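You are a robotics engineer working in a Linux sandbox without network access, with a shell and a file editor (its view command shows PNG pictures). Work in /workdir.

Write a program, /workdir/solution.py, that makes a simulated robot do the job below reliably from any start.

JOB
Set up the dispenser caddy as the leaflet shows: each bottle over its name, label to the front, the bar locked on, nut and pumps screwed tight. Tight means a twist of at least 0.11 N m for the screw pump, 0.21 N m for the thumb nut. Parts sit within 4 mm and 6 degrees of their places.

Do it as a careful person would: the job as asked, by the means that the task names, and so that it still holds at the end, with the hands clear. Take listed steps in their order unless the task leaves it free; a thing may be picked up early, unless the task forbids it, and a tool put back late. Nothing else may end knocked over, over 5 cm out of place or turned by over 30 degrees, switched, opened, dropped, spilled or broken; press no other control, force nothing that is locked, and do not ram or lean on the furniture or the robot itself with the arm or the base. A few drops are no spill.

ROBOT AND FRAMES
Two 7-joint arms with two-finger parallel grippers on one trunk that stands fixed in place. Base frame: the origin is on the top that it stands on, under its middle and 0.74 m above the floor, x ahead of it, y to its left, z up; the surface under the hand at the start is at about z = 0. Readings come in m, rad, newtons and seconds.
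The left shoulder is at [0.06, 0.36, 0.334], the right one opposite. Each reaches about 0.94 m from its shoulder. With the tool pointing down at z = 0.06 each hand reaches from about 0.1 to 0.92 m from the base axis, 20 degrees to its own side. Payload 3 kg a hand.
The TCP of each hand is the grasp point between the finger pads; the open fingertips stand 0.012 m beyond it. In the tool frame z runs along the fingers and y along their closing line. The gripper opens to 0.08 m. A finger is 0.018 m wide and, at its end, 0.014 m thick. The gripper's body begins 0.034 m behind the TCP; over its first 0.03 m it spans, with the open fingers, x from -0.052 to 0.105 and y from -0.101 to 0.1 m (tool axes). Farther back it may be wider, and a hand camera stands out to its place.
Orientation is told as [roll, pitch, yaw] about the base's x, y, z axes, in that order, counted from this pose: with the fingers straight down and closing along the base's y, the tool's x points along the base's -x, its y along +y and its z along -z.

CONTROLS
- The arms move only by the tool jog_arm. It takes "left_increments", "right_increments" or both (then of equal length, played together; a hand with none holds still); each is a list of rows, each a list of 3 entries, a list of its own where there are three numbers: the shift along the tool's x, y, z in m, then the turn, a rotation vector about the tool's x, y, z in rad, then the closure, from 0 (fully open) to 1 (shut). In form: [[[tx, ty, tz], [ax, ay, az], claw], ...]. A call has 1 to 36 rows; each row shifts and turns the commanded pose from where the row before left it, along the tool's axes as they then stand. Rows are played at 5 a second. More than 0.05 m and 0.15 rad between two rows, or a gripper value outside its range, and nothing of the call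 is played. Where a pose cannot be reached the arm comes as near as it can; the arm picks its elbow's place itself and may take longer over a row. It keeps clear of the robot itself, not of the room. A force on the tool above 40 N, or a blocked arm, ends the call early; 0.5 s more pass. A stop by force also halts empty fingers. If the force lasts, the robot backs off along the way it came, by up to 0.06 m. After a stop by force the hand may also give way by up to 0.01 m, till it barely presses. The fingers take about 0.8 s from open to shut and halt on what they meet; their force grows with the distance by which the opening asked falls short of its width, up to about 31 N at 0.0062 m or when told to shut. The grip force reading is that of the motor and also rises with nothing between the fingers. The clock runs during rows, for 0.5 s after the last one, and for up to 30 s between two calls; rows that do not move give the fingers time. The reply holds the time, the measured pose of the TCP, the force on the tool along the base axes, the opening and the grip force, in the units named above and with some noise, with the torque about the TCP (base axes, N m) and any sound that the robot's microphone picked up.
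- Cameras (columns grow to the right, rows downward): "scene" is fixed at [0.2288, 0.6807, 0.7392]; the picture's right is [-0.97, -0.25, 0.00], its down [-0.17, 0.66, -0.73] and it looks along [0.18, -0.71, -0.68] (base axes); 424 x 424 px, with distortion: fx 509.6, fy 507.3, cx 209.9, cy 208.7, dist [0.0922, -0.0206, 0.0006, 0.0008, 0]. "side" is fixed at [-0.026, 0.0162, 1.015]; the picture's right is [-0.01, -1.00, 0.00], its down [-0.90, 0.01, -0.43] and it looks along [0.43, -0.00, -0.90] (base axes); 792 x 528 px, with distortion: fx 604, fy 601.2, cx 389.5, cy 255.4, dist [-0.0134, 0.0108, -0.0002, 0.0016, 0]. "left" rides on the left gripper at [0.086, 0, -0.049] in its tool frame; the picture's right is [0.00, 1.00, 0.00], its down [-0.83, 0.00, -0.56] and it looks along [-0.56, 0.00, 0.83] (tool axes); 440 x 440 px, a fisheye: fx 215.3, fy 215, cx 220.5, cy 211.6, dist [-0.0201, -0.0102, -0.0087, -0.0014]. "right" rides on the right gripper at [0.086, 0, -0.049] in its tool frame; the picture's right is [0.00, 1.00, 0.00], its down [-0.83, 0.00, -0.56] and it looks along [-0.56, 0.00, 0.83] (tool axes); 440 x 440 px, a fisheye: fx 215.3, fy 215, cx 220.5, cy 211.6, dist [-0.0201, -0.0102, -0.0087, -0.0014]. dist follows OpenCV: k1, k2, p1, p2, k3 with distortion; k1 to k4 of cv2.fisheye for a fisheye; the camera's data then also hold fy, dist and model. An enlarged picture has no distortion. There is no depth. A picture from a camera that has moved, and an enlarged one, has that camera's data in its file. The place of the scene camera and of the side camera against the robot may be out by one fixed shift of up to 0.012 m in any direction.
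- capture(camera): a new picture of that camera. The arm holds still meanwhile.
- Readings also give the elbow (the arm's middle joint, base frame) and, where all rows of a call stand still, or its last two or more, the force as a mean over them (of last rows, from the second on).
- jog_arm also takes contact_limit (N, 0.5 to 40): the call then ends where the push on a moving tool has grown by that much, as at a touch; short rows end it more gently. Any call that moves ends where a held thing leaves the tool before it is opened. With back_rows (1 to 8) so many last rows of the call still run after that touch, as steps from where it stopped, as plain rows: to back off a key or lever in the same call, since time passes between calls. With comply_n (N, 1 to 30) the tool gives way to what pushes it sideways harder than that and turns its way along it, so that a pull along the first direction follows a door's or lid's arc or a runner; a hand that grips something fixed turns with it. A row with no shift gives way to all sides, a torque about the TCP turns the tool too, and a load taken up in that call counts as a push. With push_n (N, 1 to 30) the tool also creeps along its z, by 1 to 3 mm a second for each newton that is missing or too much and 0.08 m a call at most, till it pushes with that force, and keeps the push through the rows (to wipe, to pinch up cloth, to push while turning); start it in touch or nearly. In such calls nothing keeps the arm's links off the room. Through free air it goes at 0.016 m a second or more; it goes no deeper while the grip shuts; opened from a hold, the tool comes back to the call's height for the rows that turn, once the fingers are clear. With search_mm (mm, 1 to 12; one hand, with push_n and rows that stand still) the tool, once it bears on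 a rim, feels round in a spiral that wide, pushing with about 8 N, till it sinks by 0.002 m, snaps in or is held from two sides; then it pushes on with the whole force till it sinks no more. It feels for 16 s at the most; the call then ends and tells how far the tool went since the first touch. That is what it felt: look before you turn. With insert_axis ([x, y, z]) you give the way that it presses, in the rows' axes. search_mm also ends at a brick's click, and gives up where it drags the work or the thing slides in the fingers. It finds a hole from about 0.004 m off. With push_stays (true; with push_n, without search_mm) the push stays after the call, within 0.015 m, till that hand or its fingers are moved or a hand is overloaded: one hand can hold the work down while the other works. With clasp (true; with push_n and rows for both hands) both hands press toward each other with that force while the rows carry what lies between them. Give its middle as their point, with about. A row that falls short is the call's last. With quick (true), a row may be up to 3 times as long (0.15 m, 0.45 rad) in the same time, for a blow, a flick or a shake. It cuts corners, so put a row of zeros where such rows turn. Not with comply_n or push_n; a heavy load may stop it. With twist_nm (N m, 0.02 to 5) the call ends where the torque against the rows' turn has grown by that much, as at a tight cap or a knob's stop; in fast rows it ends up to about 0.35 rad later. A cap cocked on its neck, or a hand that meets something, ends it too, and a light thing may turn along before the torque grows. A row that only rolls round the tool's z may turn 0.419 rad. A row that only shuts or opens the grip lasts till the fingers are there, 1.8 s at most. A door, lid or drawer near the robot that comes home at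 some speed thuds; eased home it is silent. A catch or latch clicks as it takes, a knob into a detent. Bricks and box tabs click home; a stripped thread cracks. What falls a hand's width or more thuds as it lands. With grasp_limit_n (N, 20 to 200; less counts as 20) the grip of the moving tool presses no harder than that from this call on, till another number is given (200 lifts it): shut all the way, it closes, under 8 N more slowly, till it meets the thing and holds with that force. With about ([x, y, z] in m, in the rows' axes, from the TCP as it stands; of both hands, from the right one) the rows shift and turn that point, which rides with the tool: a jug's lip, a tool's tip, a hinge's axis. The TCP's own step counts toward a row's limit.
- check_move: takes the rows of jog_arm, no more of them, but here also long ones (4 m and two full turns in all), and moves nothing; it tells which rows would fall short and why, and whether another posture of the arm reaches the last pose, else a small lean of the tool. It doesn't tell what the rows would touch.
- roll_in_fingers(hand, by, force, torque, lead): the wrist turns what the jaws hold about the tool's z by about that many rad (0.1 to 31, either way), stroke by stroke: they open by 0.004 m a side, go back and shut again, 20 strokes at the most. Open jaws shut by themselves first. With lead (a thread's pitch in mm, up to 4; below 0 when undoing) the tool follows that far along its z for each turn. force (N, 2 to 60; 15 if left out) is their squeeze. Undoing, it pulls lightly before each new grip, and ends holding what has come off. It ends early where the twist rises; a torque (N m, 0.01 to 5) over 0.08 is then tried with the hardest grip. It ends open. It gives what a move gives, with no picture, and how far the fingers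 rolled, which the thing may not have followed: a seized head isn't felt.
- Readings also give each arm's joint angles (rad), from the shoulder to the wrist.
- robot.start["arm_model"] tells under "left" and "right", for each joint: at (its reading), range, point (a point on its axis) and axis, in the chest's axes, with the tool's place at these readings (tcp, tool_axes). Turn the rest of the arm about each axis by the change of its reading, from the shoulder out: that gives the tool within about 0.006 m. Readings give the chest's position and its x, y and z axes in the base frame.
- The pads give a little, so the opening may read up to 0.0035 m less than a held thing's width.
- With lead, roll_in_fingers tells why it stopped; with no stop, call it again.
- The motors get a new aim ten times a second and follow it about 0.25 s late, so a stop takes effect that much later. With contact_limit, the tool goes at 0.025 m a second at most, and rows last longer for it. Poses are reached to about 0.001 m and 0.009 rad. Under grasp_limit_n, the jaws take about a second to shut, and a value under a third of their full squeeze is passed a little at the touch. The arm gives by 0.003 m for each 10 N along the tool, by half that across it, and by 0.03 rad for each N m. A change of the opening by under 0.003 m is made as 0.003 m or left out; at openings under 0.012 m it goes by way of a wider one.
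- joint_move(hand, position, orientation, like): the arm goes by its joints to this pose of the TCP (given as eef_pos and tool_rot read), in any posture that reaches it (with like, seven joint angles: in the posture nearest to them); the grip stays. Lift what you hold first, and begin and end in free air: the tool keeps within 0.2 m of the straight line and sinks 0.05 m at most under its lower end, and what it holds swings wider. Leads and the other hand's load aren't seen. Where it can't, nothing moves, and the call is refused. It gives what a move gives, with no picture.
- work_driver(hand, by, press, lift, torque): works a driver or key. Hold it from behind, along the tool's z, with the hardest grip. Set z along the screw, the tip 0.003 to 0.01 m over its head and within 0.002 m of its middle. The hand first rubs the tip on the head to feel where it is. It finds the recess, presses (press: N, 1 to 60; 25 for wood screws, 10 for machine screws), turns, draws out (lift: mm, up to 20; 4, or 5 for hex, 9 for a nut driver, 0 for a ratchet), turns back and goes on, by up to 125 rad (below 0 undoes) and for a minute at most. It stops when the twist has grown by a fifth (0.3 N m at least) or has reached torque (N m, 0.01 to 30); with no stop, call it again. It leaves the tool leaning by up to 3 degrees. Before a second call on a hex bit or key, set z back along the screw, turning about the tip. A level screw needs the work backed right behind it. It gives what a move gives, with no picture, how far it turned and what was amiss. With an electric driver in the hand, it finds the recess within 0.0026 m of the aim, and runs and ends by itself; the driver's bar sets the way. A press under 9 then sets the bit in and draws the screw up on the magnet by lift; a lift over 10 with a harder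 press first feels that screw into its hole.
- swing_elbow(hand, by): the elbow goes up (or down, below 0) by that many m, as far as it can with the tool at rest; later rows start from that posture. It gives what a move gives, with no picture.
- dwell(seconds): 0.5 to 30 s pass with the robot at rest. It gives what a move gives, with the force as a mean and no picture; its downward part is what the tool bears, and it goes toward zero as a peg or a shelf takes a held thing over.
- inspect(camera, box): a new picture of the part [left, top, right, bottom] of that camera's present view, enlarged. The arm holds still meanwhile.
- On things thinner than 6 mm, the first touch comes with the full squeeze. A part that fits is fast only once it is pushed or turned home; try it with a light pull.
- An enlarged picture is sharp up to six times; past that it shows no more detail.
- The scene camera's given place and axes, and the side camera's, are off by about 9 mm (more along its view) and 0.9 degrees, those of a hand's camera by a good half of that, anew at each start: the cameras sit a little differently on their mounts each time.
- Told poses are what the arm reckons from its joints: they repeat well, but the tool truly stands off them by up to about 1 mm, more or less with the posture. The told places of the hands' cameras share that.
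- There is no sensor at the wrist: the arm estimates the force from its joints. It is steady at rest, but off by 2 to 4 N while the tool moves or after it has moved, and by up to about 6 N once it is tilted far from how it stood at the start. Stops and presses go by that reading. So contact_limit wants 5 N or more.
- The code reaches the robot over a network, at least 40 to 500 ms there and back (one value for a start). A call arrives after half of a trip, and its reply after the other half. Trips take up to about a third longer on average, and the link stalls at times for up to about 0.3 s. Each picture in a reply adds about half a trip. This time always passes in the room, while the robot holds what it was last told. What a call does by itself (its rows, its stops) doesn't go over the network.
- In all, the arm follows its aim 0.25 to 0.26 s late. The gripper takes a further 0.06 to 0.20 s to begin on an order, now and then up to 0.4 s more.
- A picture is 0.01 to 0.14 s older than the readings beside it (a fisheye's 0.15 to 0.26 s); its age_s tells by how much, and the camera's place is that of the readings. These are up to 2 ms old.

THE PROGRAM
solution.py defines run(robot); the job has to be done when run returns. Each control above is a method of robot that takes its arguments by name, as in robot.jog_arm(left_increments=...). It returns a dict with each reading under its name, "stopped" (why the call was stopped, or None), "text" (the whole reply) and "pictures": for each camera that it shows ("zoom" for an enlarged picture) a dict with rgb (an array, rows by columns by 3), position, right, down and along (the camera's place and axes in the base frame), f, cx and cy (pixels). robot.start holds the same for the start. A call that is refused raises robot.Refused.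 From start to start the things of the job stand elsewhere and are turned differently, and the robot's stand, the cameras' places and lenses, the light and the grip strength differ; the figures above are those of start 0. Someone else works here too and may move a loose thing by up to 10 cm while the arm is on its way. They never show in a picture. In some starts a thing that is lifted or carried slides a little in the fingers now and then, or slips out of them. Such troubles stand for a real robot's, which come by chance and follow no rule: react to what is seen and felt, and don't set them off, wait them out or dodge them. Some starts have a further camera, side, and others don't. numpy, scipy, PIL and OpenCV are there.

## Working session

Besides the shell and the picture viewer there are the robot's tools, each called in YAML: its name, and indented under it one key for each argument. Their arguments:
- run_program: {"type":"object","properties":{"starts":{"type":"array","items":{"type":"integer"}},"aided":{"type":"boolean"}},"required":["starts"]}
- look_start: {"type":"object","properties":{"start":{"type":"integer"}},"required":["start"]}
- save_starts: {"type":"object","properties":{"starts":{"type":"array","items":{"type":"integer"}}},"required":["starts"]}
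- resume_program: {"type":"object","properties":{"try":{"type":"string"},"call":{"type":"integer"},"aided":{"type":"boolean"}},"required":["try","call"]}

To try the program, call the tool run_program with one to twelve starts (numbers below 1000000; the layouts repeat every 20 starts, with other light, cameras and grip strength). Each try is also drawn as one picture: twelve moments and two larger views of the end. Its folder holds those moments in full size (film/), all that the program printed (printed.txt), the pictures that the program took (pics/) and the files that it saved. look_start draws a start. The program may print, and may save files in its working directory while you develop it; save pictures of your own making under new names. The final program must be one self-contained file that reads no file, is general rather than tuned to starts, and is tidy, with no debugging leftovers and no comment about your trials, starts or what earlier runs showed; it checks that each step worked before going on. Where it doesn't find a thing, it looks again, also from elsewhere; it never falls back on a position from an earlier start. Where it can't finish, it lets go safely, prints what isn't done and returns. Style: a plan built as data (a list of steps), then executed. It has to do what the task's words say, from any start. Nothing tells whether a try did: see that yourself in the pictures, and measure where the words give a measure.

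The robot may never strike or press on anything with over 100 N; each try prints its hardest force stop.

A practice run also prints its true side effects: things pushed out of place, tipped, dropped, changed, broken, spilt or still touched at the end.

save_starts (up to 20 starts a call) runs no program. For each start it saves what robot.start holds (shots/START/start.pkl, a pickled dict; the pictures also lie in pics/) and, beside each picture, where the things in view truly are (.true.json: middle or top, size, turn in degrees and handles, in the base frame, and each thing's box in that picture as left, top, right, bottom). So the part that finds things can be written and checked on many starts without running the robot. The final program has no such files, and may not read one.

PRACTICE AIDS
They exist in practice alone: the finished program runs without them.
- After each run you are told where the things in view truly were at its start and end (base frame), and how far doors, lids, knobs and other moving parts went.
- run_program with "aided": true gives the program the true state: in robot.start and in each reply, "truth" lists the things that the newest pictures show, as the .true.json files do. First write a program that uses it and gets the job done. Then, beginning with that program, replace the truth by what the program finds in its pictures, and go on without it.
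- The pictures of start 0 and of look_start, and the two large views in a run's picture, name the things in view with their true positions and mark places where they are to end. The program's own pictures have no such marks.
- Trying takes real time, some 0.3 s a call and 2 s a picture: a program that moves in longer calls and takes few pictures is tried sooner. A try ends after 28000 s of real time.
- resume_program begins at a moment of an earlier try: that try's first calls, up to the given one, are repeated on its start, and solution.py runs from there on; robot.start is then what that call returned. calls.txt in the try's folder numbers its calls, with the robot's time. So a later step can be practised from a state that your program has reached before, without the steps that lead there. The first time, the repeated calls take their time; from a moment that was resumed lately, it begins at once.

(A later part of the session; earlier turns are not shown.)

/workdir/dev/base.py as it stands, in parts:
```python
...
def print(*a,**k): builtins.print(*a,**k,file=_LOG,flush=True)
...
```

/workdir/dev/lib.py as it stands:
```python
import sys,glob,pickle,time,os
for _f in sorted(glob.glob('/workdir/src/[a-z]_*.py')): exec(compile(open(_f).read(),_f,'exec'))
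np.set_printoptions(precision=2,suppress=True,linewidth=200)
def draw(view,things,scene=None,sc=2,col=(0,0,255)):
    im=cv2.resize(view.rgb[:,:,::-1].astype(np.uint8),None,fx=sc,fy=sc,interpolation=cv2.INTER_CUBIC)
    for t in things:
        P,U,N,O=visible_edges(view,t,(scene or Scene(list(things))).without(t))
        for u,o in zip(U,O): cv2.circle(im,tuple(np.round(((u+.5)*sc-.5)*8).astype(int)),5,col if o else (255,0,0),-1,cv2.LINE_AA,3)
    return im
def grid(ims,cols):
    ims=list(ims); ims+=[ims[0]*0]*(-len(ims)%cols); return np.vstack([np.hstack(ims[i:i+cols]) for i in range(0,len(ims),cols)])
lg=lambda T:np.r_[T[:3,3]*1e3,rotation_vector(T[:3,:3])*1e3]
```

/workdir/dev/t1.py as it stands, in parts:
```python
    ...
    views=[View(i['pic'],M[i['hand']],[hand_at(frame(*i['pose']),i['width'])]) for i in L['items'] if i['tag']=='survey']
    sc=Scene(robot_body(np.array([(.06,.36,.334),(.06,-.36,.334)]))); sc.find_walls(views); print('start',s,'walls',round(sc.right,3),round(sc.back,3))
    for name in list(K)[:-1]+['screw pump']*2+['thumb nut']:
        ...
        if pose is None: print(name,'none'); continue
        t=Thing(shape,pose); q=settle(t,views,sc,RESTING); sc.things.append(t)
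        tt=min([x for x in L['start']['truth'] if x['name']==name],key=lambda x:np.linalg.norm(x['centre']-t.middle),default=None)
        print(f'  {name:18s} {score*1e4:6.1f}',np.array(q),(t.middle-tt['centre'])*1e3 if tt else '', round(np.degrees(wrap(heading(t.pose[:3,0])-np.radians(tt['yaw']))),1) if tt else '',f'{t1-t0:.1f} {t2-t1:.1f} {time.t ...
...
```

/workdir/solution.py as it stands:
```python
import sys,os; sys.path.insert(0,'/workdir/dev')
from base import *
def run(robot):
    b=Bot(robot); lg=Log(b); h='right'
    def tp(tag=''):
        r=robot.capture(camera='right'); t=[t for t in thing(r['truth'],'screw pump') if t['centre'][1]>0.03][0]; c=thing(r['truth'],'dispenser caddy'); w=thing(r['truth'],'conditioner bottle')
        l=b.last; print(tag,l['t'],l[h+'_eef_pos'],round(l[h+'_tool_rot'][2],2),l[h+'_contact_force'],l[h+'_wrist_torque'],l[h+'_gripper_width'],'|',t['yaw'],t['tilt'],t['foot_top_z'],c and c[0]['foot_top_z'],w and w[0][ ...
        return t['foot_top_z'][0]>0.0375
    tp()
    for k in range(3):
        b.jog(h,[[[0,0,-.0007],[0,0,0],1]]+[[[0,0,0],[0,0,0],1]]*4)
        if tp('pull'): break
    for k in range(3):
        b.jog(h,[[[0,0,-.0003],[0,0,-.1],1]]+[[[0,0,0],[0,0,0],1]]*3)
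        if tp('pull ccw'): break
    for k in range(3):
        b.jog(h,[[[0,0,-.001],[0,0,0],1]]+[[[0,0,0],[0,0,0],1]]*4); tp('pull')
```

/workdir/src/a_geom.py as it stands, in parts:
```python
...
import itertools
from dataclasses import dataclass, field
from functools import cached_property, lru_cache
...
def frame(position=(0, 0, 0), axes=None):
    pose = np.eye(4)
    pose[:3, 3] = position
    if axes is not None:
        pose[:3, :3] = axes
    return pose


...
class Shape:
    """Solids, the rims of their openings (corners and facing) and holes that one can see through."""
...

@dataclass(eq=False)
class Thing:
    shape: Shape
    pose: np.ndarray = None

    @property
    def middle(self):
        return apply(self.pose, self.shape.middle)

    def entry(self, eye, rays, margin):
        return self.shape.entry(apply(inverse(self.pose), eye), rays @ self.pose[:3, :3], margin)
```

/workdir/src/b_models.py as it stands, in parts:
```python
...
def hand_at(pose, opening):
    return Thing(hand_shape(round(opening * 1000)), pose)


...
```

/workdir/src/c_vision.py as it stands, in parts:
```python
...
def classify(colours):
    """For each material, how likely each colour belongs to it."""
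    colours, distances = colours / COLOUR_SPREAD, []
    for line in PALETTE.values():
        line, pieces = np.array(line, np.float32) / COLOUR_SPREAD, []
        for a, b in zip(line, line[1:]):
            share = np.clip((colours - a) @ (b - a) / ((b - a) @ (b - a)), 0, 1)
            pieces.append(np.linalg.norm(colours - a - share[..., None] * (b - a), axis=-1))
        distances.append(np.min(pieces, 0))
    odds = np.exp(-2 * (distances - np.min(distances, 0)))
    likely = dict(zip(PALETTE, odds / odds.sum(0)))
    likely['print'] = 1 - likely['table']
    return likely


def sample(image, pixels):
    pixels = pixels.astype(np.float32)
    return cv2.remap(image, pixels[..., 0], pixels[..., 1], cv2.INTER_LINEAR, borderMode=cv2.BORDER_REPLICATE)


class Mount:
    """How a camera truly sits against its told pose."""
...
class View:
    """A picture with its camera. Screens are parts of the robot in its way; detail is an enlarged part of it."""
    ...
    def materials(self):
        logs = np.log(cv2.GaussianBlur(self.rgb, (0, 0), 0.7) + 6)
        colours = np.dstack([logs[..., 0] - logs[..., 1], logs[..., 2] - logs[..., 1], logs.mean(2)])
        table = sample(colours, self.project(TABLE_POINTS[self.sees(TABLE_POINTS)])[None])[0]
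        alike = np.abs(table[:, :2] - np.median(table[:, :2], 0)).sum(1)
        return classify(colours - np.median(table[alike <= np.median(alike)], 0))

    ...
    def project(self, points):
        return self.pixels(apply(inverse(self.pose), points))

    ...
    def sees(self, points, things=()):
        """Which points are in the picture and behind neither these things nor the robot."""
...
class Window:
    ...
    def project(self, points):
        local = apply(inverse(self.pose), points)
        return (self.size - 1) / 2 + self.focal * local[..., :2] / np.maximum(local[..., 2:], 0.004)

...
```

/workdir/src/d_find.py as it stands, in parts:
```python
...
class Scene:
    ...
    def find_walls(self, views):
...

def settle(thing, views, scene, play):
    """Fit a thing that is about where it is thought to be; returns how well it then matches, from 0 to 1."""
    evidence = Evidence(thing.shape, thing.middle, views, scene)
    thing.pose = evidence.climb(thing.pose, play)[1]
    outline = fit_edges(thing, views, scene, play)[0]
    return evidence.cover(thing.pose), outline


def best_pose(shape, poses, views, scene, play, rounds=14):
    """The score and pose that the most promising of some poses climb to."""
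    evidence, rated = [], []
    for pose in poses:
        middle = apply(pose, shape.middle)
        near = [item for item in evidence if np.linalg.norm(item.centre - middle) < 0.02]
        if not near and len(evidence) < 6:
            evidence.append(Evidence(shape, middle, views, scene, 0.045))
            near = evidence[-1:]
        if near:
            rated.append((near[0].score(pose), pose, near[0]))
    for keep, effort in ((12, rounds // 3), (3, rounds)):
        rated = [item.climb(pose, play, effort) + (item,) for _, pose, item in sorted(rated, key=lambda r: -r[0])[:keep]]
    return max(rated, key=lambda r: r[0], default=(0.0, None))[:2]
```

View /workdir/v/a.png

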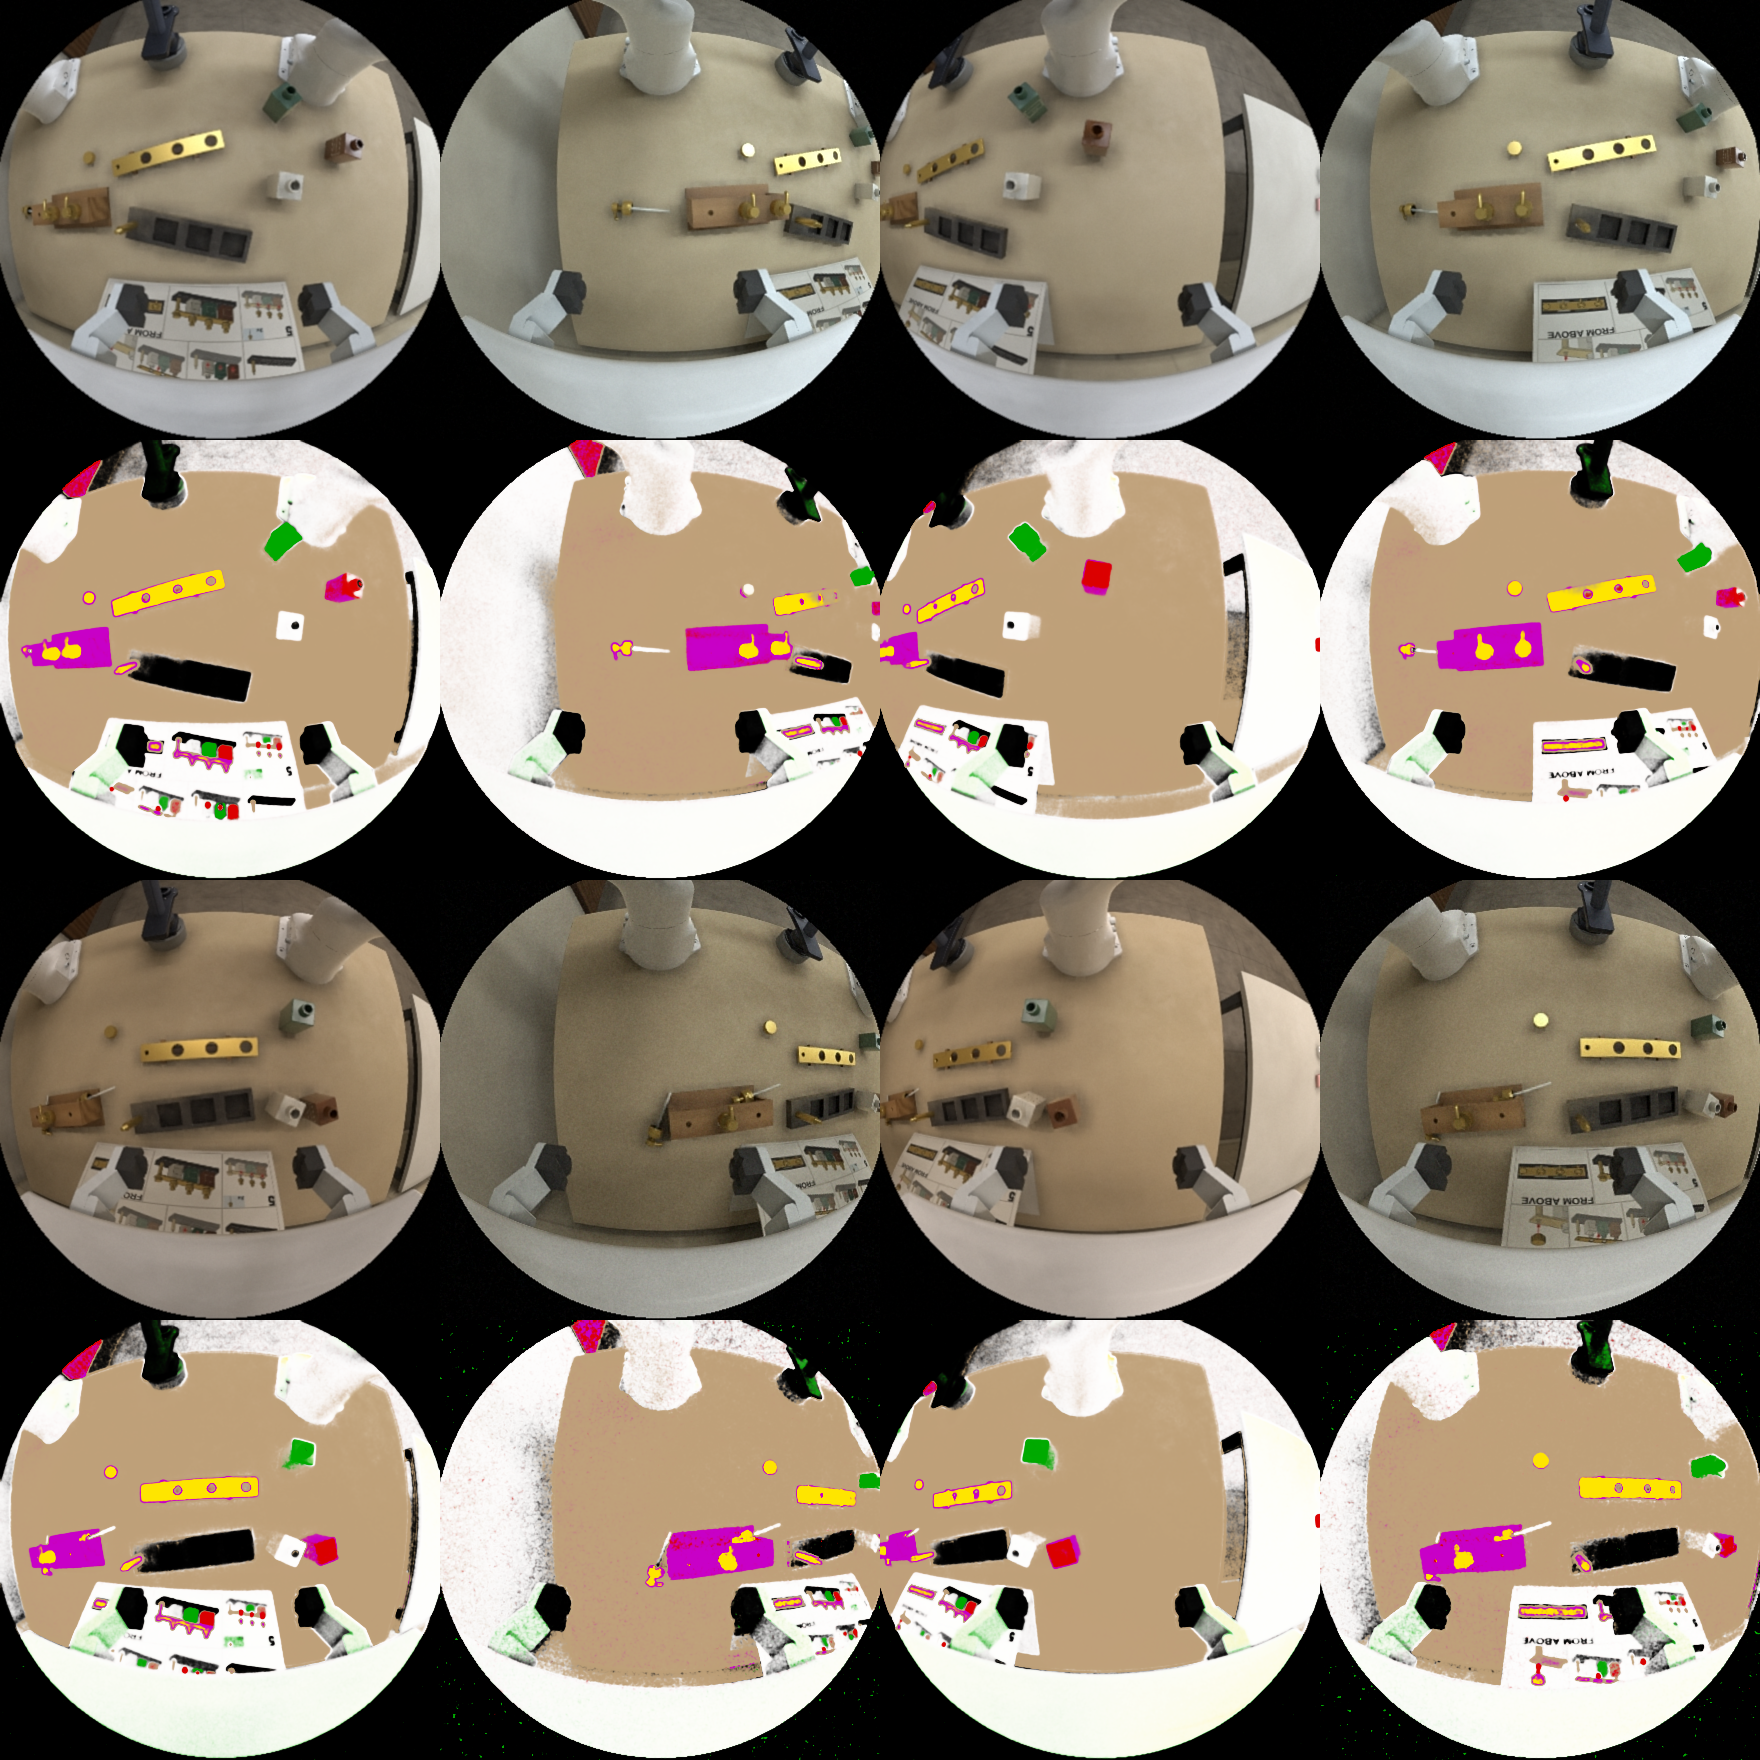

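```bash
cd /workdir && python3 - <<'E'
p='src/c_vision.py'; s=open(p).read()
s=s.replace("    likely['print'] = 1 - likely['table']\n","    likely['brown'] = likely['brown'] + 0.8 * likely['wood']\n    likely['print'] = 1 - likely['table']\n")
open(p,'w').write(s)
p='src/d_find.py'; s=open(p).read()
a=s.index('@dataclass\nclass Scene'); b=s.index('def settle')
s=s[:a]+'''@dataclass
class Scene:
    """The things known so far, and where the table ends; walls stand at its right and back."""
    things: list = field(default_factory=list)
    left: float = 0.85
    right: float = -0.85
    back: float = 0.9

    def without(self, *things):
        return replace(self, things=[thing for thing in self.things if thing not in things])

    def on_table(self, points, margin=0.0):
        x, y = points[..., 0], points[..., 1]
        return (x > margin - 0.04) & (x < self.back - margin) & (y > self.right + margin) & (y < self.left - margin)

    def find_table(self, views):
        xs, ys = np.arange(0.2, 0.9, 0.004), np.arange(-0.85, 0.85, 0.004)
        grid = np.stack(np.meshgrid(xs, ys, 0, indexing='ij'), -1)[:, :, 0]
        votes = np.zeros(grid.shape[:2])
        for view in views:
            seen = view.sees(grid.reshape(-1, 3), self.things).reshape(votes.shape)
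            votes += seen * (sample(view.materials['table'], view.project(grid)) - 0.55)
        across = np.cumsum(votes[xs < 0.45].sum(0))
        self.right, self.left = ys[across.argmin()], ys[across.argmax()]
        self.back = xs[np.cumsum(votes[:, (ys > self.right) & (ys < self.left)].sum(1)).argmax()]


'''+s[b:]
s=s.replace("if np.linalg.norm(item.centre - middle) < 0.02]","if np.linalg.norm(item.centre - middle) < near_by]").replace("    evidence, rated = [], []\n","    evidence, rated, near_by = [], [], 0.01 + 0.3 * shape.radius\n").replace("scene, 0.045))","scene, near_by + 0.025))")
open(p,'w').write(s)
p='src/a_geom.py'; s=open(p).read()
s=s.replace("import dataclass, field","import dataclass, field, replace")
open(p,'w').write(s)
p='dev/t1.py'; s=open(p).read()
s=s.replace("sc.find_walls(views); print('start',s,'walls',","sc.find_table(views); print('start',s,'walls',round(sc.left,3),").replace("sc.things.append(t)","sc.things.append(t)\n        if name=='leaflet': sc.find_table(views); print('   ',sc.back)")
open(p,'w').write(s)
E
cd dev && time python3 t1.py 2 0 7 ; df -h /workdir | tail -1; ls ../runs/014_start14 ../runs/014_start14/pics | head -40; cat > t3.py <<'E'
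from lib import *
MT=pickle.load(open('mounts.pkl','rb'))
L=pickle.load(open(glob.glob(f'/workdir/runs/00[68]_start2/log.pkl')[0],'rb'))
ims=[]
for i in L['items']:
    print(i['tag'],i['hand'],i['width'],i['pic']['rgb'].shape)
for i in L['items'][:2]:
    m=Mount(); m.error=MT[2][i['hand']]
    v=View(i['pic'],m,[]); h=hand_at(frame(*i['pose']),i['width']); h=Thing(Shape(h.shape.solids[:3]+h.shape.solids[5:]),h.pose)
    ims.append(draw(v,[h]))
cv2.imwrite('/workdir/v/a.png',grid(ims,2)[400:])
E
python3 t3.py
```

```text
start 2 walls 0.698 -0.602 0.672
    0.8040000000000005
  leaflet             601.4 [0.89 0.69] [-4.31  0.77 -0.56] -0.1 1.1 0.7 0.3
  dispenser caddy     263.5 [0.65 0.86] [ 5.49 -4.5   1.39] -0.2 1.0 0.8 0.2
  pump stand          450.9 [0.8  0.84] [-1.42 -0.03  1.39] 179.1 0.8 0.6 0.2
  shampoo bottle       80.9 [0.72 0.8 ] [-0.33 -1.01 -0.39] 92.2 0.9 0.3 0.1
  conditioner bottle   92.3 [0.8  0.74] [ 0.42 -1.03  0.67] 171.9 0.8 0.3 0.1
  body wash bottle     20.8 [0.93 0.75] [315.85   6.   -33.14] 8.2 1.0 0.5 0.1
  locking bar         203.9 [0.82 0.83] [-2.14 -3.27 -9.65] 0.4 0.9 0.8 0.2
  screw pump           31.2 [0.93 0.59] [  8.48 -11.99   1.39] 103.5 1.0 0.5 0.2
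  screw pump           23.1 [0.89 0.55] [ 1.53 -1.16  0.01] -1.4 1.0 0.5 0.2
  screw pump           10.7 [0.43 0.84] [-2.62  0.4   0.53] 1.2 1.1 0.7 0.2
  thumb nut            11.7 [0.5  0.83] [-0.66 -1.09 -0.13] 111.7 0.9 0.3 0.1
start 0 walls 0.694 -0.602 0.628
    0.7760000000000005
  leaflet             587.8 [0.91 0.69] [-5.55 -1.04 -1.16] -0.9 0.9 0.8 0.3
  dispenser caddy     314.0 [0.71 0.71] [-0.38  1.39 -0.74] 0.8 1.0 0.9 0.2
  pump stand          482.7 [0.84 0.88] [-0.97 -2.28 -0.52] -179.9 0.9 0.6 0.2
  shampoo bottle       54.6 [0.5  0.73] [ 0.2  -1.32  0.58] 86.7 0.9 0.3 0.1
  conditioner bottle   78.4 [0.65 0.83] [-0.66 -0.32  0.53] 95.5 1.0 0.3 0.1
  body wash bottle     54.1 [0.62 0.79] [-0.27 -1.64  1.64] -87.3 0.9 0.3 0.1
  locking bar         275.3 [0.93 0.96] [-0.02 -1.51  1.05] 0.4 1.0 0.8 0.2
  screw pump           26.7 [0.9  0.78] [-0.2  -2.31 -1.16] -1.9 1.0 0.5 0.2
  screw pump           19.4 [0.77 0.83] [ 1.45 -3.98 -9.22] 0.4 1.0 0.6 0.2
  screw pump            8.8 [0.5  0.72] [ -5.98 -17.97  -0.49] 0.0 1.0 0.7 0.2
  thumb nut            23.7 [0.78 0.93] [-0.28 -2.01 -0.66] -24.4 1.0 0.3 0.1
start 7 walls 0.618 -0.718 0.512
    0.8280000000000005
  leaflet             566.3 [0.92 0.45] [-1.17  3.71 -1.63] -2.4 1.0 0.9 0.3
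  dispenser caddy     321.0 [0.72 0.74] [-0.13 -1.48  0.68] 0.4 1.0 0.8 0.3
  pump stand          378.1 [0.76 0.77] [-4.81 -1.52 -0.74] 0.1 1.1 0.8 0.3
  shampoo bottle      118.7 [0.83 0.82] [-3.03  5.03  0.83] 175.5 1.1 0.4 0.2
  conditioner bottle  133.3 [0.8  0.82] [-8.07  3.29 -0.5 ] -1.9 1.0 0.4 0.2
  body wash bottle     30.0 [0.89 0.67] [247.82   8.64 -33.69] 173.3 1.3 0.6 0.1
  locking bar         233.5 [0.88 0.86] [-11.8    0.78 -11.43] 0.2 1.0 0.9 0.3
  screw pump           30.0 [0.94 0.76] [  4.78 -12.36   0.36] 109.4 1.3 0.8 0.2
  screw pump           22.3 [0.94 0.66] [ 9.24  5.09 -0.56] -130.9 1.2 0.5 0.2
  screw pump            7.6 [0.6  0.74] [-3.91 67.53 -0.73] 93.4 1.3 0.8 0.2
  thumb nut            16.3 [0.62 0.7 ] [-7.25  2.71 -2.89] -33.8 1.3 0.4 0.2
/dev/vda        252G  1.8G   80G   3% /
../runs/014_start14:
calls.txt
film
film.png
log.pkl
log.txt
pics
printed.txt
solution.py

../runs/014_start14/pics:
139_zoom.json
139_zoom.png
143_zoom.json
143_zoom.png
146_zoom.json
146_zoom.png
150_zoom.json
150_zoom.png
154_zoom.json
154_zoom.png
158_zoom.json
158_zoom.png
161_zoom.json
161_zoom.png
163_right.json
163_right.png
165_zoom.json
165_zoom.png
survey left 0.0799 (440, 440, 3)
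survey right 0.0799 (440, 440, 3)
survey left 0.0799 (440, 440, 3)
survey right 0.0799 (440, 440, 3)
caddy left 0.0799 (440, 440, 3)
caddy left 0.0799 (440, 440, 3)
caddy left 0.0799 (440, 440, 3)
fingers left 0.0401 (440, 440, 3)
caddy right 0.0799 (440, 440, 3)
caddy right 0.0799 (440, 440, 3)
caddy right 0.0799 (440, 440, 3)
fingers right 0.0401 (440, 440, 3)
real	1m2.901s
user	1m34.792s
sys	0m2.591s
```

View /workdir/v/a.png

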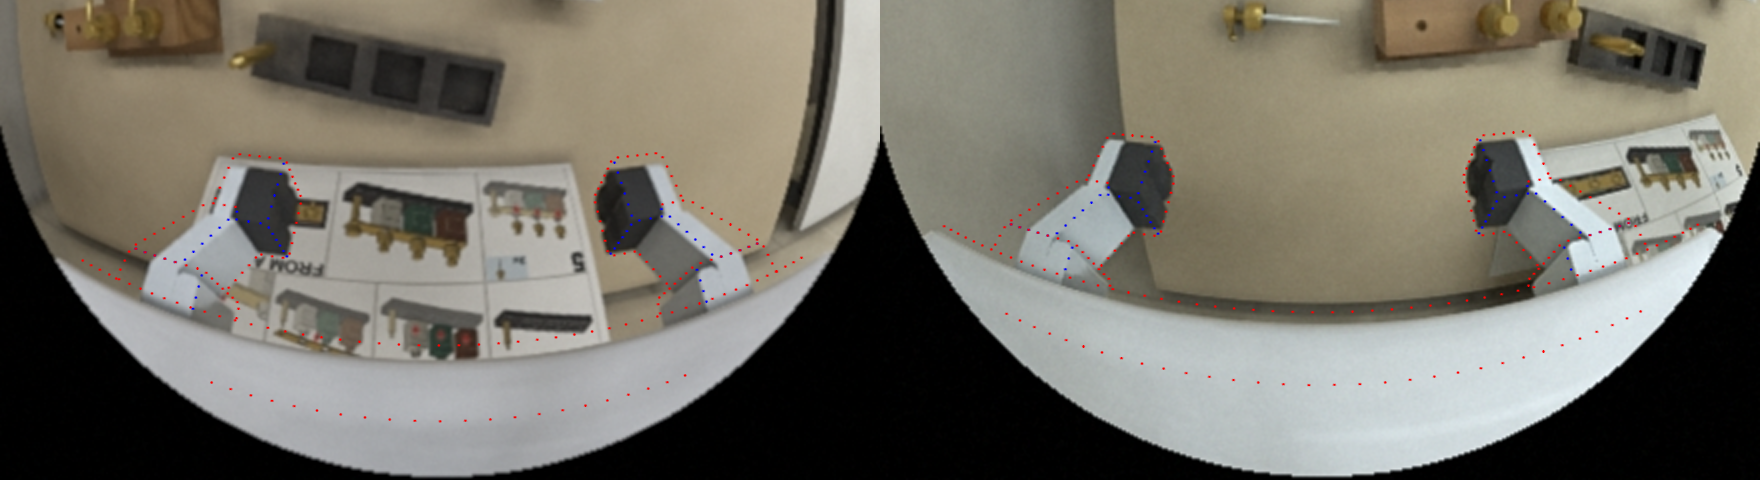

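```bash
cd /workdir && cat runs/014_start14/pics/161_zoom.json; echo; cat runs/014_start14/pics/163_right.json; echo; cat runs/014_start14/pics/165_zoom.json; echo; cat runs/020_start2/solution.py; head -c 1500 runs/014_start14/calls.txt; python3 -c "
import pickle
s=pickle.load(open('shots/0/start.pkl','rb')); print(list(s)); print(s['arm_model']['left'])"
```

```text
{"position": [0.3019, -0.0099, 0.1993], "right": [-0.0675, 0.9978, 0.0002], "down": [0.8259, 0.0558, 0.5611], "along": [0.5598, 0.038, -0.8277], "f": 383.2, "cx": 224.3, "cy": 54.8, "age_s": 0.166}
{"position": [0.3017, -0.0104, 0.1798], "right": [-0.0678, 0.9977, 0.0008], "down": [0.8255, 0.0557, 0.5616], "along": [0.5602, 0.0387, -0.8274], "f": 215.3, "cx": 220.5, "cy": 211.6, "fy": 215.0, "dist": [-0.0201, -0.0102, -0.0087, -0.0014], "model": "fisheye", "age_s": 0.178}
{"position": [0.3021, -0.0098, 0.18], "right": [-0.0672, 0.9978, -0.0001], "down": [0.8267, 0.0557, 0.5598], "along": [0.5586, 0.0376, -0.8286], "f": 342.0, "cx": 221.3, "cy": 4.6, "age_s": 0.179}
import sys,os,time,re; sys.path.insert(0,'/workdir/dev')
from base import *
BASE={'left':np.array([.06,.36]),'right':np.array([.06,-.36])}
def dec(h,p,R):
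    d=p[:2]-BASE[h]; be=np.arctan2(d[1],d[0]); z=R[:,2]; ax=np.cross(-Z,z); n=np.linalg.norm(ax); sw=ax/(n+1e-12)*np.arctan2(n,-z[2])
    U=rv(-sw)@R@R0; tw=np.arctan2(U[1,0],U[0,0])-be; tw=wrap(tw-.785)+.785
    return np.r_[be,np.hypot(*d),p[2],tw,(rz(-be)@sw)[:2]]
def enc(h,v):
    return np.r_[BASE[h]+v[1]*np.array([np.cos(v[0]),np.sin(v[0])]),v[2]], rz(v[0])@rv([v[4],v[5],0])@rz(v[3])@R0
def run(robot):
    b=Bot(robot)
    def way(h,p,R,zs=.25):
        a=dec(h,*b.base(h)); c=dec(h,np.array([p[0],p[1],zs]),R)
        return [enc(h,a+(c-a)*t) for t in np.linspace(0,1,7)[1:]]+[(np.array(p,float),R)]
    def chk(h,p,R):
        rows=b.rows(h,way(h,p,R),v=1,w=3); t=time.time(); r=robot.check_move(**{h+'_increments':rows}); T.append(time.time()-t)
        x=[l for l in r['text'].split('\n') if 'reach' in l or 'short' in l]; x=' '.join(x); MSG.add(x)
        if 'every row' in x: return 'ok'
        m=re.search(r'row (\d+): ([^;]*);',x); return f"{m.group(1)}:{m.group(2)[-14:]}" if m else x[:60]
    T=[]; MSG=set()
    b.jog('right',b.rows('right',way('right',[.35,-.45,.45],down(0),.45))); b.jog('left',b.rows('left',way('left',[.42,.36,.3],down(0),.3)))
    h='left'
    for be in (-1.2,-.7,0):
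      for r in (.14,.18,.22,.26):
        o=[]
        for lean in (0,.3,.55,.8):
          for tw in (0,np.pi):
            p,R=enc(h,[be,r,.085,tw,0,lean]); o.append(chk(h,p,R))
        print(be,r,o)
    b.jog('left',b.rows('left',way('left',[.0,.78,.45],down(1.6),.45))); b.show('left'); print(b.last['left_joint angles'],b.last['left_elbow'])
    b.jog('right',b.rows('right',way('right',[.4,0,.3],down(.7),.3))); h='right'
    for P in ((.16,.26),(.12,.19),(.2,.28),(.12,.12),(.23,.44),(.25,.59),(.13,-.11),(.16,-.01),(.16,-.23),(.17,-.09)):
        o=[]
        for lean in (0,-.4):
          for tw in (-1.57,-.78,0,.78,1.57,3.14):
            be=np.arctan2(P[1]+.36,P[0]-.06); p,R=enc(h,[be,np.hypot(P[1]+.36,P[0]-.06),.085 if P[1]>0 else .016,tw,0,lean]); o.append(chk(h,p,R))
        print(P,o)
    print(np.mean(T),b.last['t'],robot.dwell(seconds=.5)['t']); open('msg.txt','w').write('\n'.join(MSG))
    b.jog('right',b.rows('right',way('right',[.45,0,.3],down(0,.7),.3))); robot.dwell(seconds=.5); robot.capture(camera='right'); robot.capture(camera='scene')
1 1.4 s jog_arm
2 2.9 s jog_arm
3 4.7 s jog_arm
4 5.8 s jog_arm
5 6.9 s dwell
6 6.9 s inspect
7 7.9 s jog_arm
8 9.7 s jog_arm
9 11.3 s jog_arm
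10 15.5 s jog_arm
11 16.8 s jog_arm
12 18.0 s dwell
13 18.0 s inspect
14 20.8 s jog_arm
15 22.2 s jog_arm
16 23.8 s jog_arm
17 25.7 s jog_arm
18 25.8 s capture
19 29.0 s jog_arm
20 30.2 s jog_arm
21 31.3 s dwell
22 31.3 s inspect
23 32.3 s jog_arm
24 33.9 s jog_arm
25 35.5 s jog_arm
26 37.0 s jog_arm
27 38.4 s jog_arm
28 39.4 s dwell
29 39.5 s inspect
30 41.9 s jog_arm
31 42.9 s jog_arm
32 44.4 s jog_arm
33 46.2 s jog_arm
34 46.2 s capture
35 47.4 s jog_arm
36 48.5 s jog_arm
37 49.6 s dwell
38 49.6 s inspect
39 50.9 s jog_arm
40 52.5 s jog_arm
41 54.4 s jog_arm
42 58.0 s jog_arm
43 59.5 s jog_arm
44 60.5 s dwell
45 60.6 s inspect
46 63.5 s jog_arm
47 65.0 s jog_arm
48 66.5 s jog_arm
49 68.0 s jog_arm
50 68.0 s capture
51 70.2 s jog_arm
52 71.4 s jog_arm
53 72.4 s dwell
54 72.5 s inspect
55 76.5 s jog_arm
56 77.6 s jog_arm
57 79.0 s jog_arm
58 80.3 s jog_arm
59 81.3 s jog_arm
60 82.3 s dwell
61 83.3 s dwell
62 83.4 s inspect
63 86.3 s jog_arm
64 87.3 s jog_arm
65 88.6 s jog_arm
66 91.6 s jog_arm
67 91.6 s capture
68 91.7 s capture
69 91.8 s capture
70 92.1 s capture
71 92.2 s inspect
72 94.9 s jog_arm
73 97.2 s jog_arm
74 98.2 s dwell
75 98.2 s inspect
76 99.0 s jog_arm
77 100.8 s jog_arm
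78 101.9 s jog_arm
79 106.3 s jog_arm
80 108.5 s jog_arm
81 109.4 s jog_arm
82 110.5 s dwell
83 110.5 s inspect
84 113.2 s jog_arm
85 113.3 s capture
['stopped', 'text', 't', 'left_eef_pos', 'left_tool_rot', 'left_contact_force', 'left_wrist_torque', 'left_gripper_width', 'left_finger_force', 'left_joint angles', 'left_elbow', 'right_eef_pos', 'right_tool_rot', 'right_contact_force', 'right_wrist_torque', 'right_gripper_width', 'right_finger_force', 'right_joint angles', 'right_elbow', 'chest position', 'chest axes', 'pictures', 'arm_model']
{'at': [0.10943, -0.16598, 0.08587, 2.33368, 0.0171, 0.9732, 0.18413], 'range': [[-2.86234, 2.86234], [-1.72788, 1.72788], [-2.86234, 2.86234], [0.10472, 3.03687], [-2.86234, 2.86234], [-0.57596, 3.12414], [-3.64774, 2.07694]], 'point': [[0.06, 0.36, 0.0], [0.06, 0.36, 0.0], [0.0081, 0.3657, 0.3117], [0.0879, 0.3498, 0.3253], [0.4454, 0.2817, 0.1775], [0.4454, 0.2817, 0.1775], [0.5319, 0.2656, 0.0705]], 'axis': [[0.0, 0.0, -1.0], [0.1091, 0.994, 0.0], [0.1642, -0.018, -0.9863], [0.1927, 0.9811, 0.0142], [-0.8128, 0.1516, 0.5625], [0.1833, 0.9831, 0.0], [-0.0001, 0.0001, 1.0]], 'slides': [False, False, False, False, False, False, False], 'tcp': [0.5319, 0.2656, -0.0295], 'tool_axes': [[-1.0, 0.0002, -0.0001], [0.0002, 1.0, -0.0001], [0.0001, -0.0001, -1.0]]}
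```

```bash
cd /workdir && cat runs/013_start14/log.txt | cut -c1-330 | tail -30; ls runs; cat runs/020_start2/log.txt | cut -c1-250 | tail -20
```

```text
roll 224.2 [0.3902, -0.0717, 0.1226] [-0.012, -0.002, 0.0] [-0.4, 0.6, 0.0] [-0.1, 0.01, -0.02] 0.0458 0.1 q7 0.796
    ['fingers rolled: 6.283', 'strokes: 3']
   TRUTH thumb nut [0.391, -0.072, 0.118] -90.0 0 [0.107, 0.128]
[{'name': 'thumb nut', 'centre': [0.391, -0.072, 0.118], 'size': [0.03, 0.03, 0.021], 'yaw': -90.0, 'tilt': 0, 'foot_top_z': [0.107, 0.128]}]
   TRUTH dispenser caddy [0.385, 0.04, 0.059] -87.0 0 [0.0, 0.118]
roll 251.8 [0.3904, -0.0717, 0.1211] [-0.012, -0.002, 0.0] [-1.4, 0.2, 0.1] [-0.19, -0.23, 0.06] 0.0458 0.1 q7 0.794
    ['fingers rolled: 6.283', 'strokes: 3']
   TRUTH thumb nut [0.391, -0.072, 0.116] -90.0 0 [0.106, 0.127]
[{'name': 'thumb nut', 'centre': [0.391, -0.072, 0.116], 'size': [0.03, 0.03, 0.021], 'yaw': -90.0, 'tilt': 0, 'foot_top_z': [0.106, 0.127]}]
   TRUTH dispenser caddy [0.385, 0.04, 0.059] -87.0 0 [0.0, 0.118]
roll 279.2 [0.39, -0.072, 0.1195] [-0.014, 0.004, -0.002] [-0.9, -0.1, -0.6] [0.0, -0.02, 0.04] 0.0458 0.1 q7 0.791
    ['fingers rolled: 6.283', 'strokes: 3']
   TRUTH thumb nut [0.391, -0.072, 0.115] -91.0 0 [0.105, 0.126]
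[{'name': 'thumb nut', 'centre': [0.391, -0.072, 0.115], 'size': [0.03, 0.03, 0.021], 'yaw': -91.0, 'tilt': 0, 'foot_top_z': [0.105, 0.126]}]
   TRUTH dispenser caddy [0.385, 0.04, 0.059] -87.0 0 [0.0, 0.118]
roll 301.2 [0.3901, -0.072, 0.1193] [0.005, 0.014, 1.817] [0.1, -1.1, 0.0] [0.1, -0.05, 0.08] 0.046 0.0 q7 -0.991
    ['fingers rolled: 0.942', 'strokes: 3', 'stopped: the twist at the wrist rose to the torque asked for']
   TRUTH thumb nut [0.391, -0.072, 0.115] -152.0 0 [0.104, 0.125]
[{'name': 'thumb nut', 'centre': [0.391, -0.072, 0.115], 'size': [0.03, 0.03, 0.021], 'yaw': -152.0, 'tilt': 0, 'foot_top_z': [0.104, 0.125]}]
   TRUTH dispenser caddy [0.385, 0.04, 0.059] -87.0 0 [0.0, 0.118]
002_start0
003_start9
004_start4
005_start14
006_start0
006_start14
006_start2
008_start10
008_start15
008_start16
008_start17
008_start19
008_start4
008_start7
008_start8
009_start14
010_start14
011_start14
012_start14
013_start14
014_start14
015_start14
016_start14
017_start14
018_start14
019_start14
020_start2
021_start14
022_start14
-0.7 0.22 ['7: the shoulder)', '6: the shoulder)', 'ok', '7: the shoulder)', 'ok', "6:e robot's body", 'ok', "6:e robot's body"]
-0.7 0.26 ['ok', '6: the shoulder)', 'ok', "6:e robot's body", 'ok', "6:e robot's body", 'ok', "6:e robot's body"]
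0 0.14 ["4:e robot's body", "4:e robot's body", "6:e robot's body", "6:e robot's body", "7:e robot's body", "6:e robot's body", 'ok', "7:e robot's body"]
0 0.18 ["5:e robot's body", "5:e robot's body", "7:e robot's body", "6:e robot's body", 'ok', "7:e robot's body", 'ok', "7:e robot's body"]
0 0.22 ["6:e robot's body", "6:e robot's body", 'ok', "6:e robot's body", 'ok', '7: the shoulder)', 'ok', 'ok']
0 0.26 ["7:e robot's body", "6:e robot's body", 'ok', '7: the shoulder)', 'ok', '7: the shoulder)', 'ok', '7: the shoulder)']
 17.2 [-0.0003, 0.7799, 0.4498] [-0.004, 0.003, 1.599] [2.3, 1.1, -1.2] [0.08, 0.23, 0.04] 0.0799 0.1 q7 0.194
    ["left joints allow a turn about the tool's z of: [4.538, -2.094]"]
[-0.876, -0.571, -0.661, 2.192, -0.337, 1.428, 0.194] [-0.0531, 0.3029, 0.6352]
(0.16, 0.26) ['5: the other arm', '5: the other arm', '5: the other arm', '6: the other arm', '6: the other arm', '5: the other arm', '6: the other arm', '5: the other arm', '5: the other arm', '6: the other arm', '6: the other arm', '5: the other ar
(0.12, 0.19) ['5: the other arm', '5: the other arm', '6: the other arm', '6: the other arm', '6: the other arm', '5: the other arm', '5: the other arm', '5: the other arm', 'ok', 'ok', '6: the other arm', '5: the other arm']
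(0.2, 0.28) ['5: the other arm', '5: the other arm', '5: the other arm', '6: the other arm', '6: the other arm', '5: the other arm', '6: the other arm', '5: the other arm', '5: the other arm', '6: the other arm', '6: the other arm', '5: the other arm
(0.12, 0.12) ['ok', 'ok', 'ok', 'ok', 'ok', 'ok', 'ok', 'ok', 'ok', 'ok', 'ok', 'ok']
(0.23, 0.44) ['6: the other arm', '6: the other arm', '6: the other arm', '6: the other arm', '6: the other arm', '6: the other arm', '6: the other arm', '6: the other arm', '6: the other arm', '5: the other arm', '6: the other arm', '6: the other ar
(0.25, 0.59) ['4:m is stretched', '4:m is stretched', '4:m is stretched', '4:m is stretched', '4:m is stretched', '4:m is stretched', '5:m is stretched', '5:m is stretched', '5:m is stretched', '5:m is stretched', '5:m is stretched', '5:m is stretche
(0.13, -0.11) ['ok', 'ok', 'ok', 'ok', 'ok', "7:e robot's body", '6: the shoulder)', '6: the shoulder)', '6: the shoulder)', '6: the shoulder)', '6: the shoulder)', '6: the shoulder)']
(0.16, -0.01) ['ok', 'ok', 'ok', 'ok', 'ok', 'ok', "7:e robot's body", "7:e robot's body", 'ok', "7:e robot's body", 'ok', 'ok']
(0.16, -0.23) ['6: the shoulder)', "6:e robot's body", "6:e robot's body", '6: the shoulder)', "6:e robot's body", '6: the shoulder)', '5: the shoulder)', '5: the shoulder)', '5: the shoulder)', '5: the shoulder)', '5: the shoulder)', "4:e robot's bo
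(0.17, -0.09) ['ok', 'ok', 'ok', 'ok', 'ok', '7: the shoulder)', '6: the shoulder)', '6: the shoulder)', '6: the shoulder)', '6: the shoulder)', '6: the shoulder)', "6:e robot's body"]
0.20871503706331607 21.2 31.5
```

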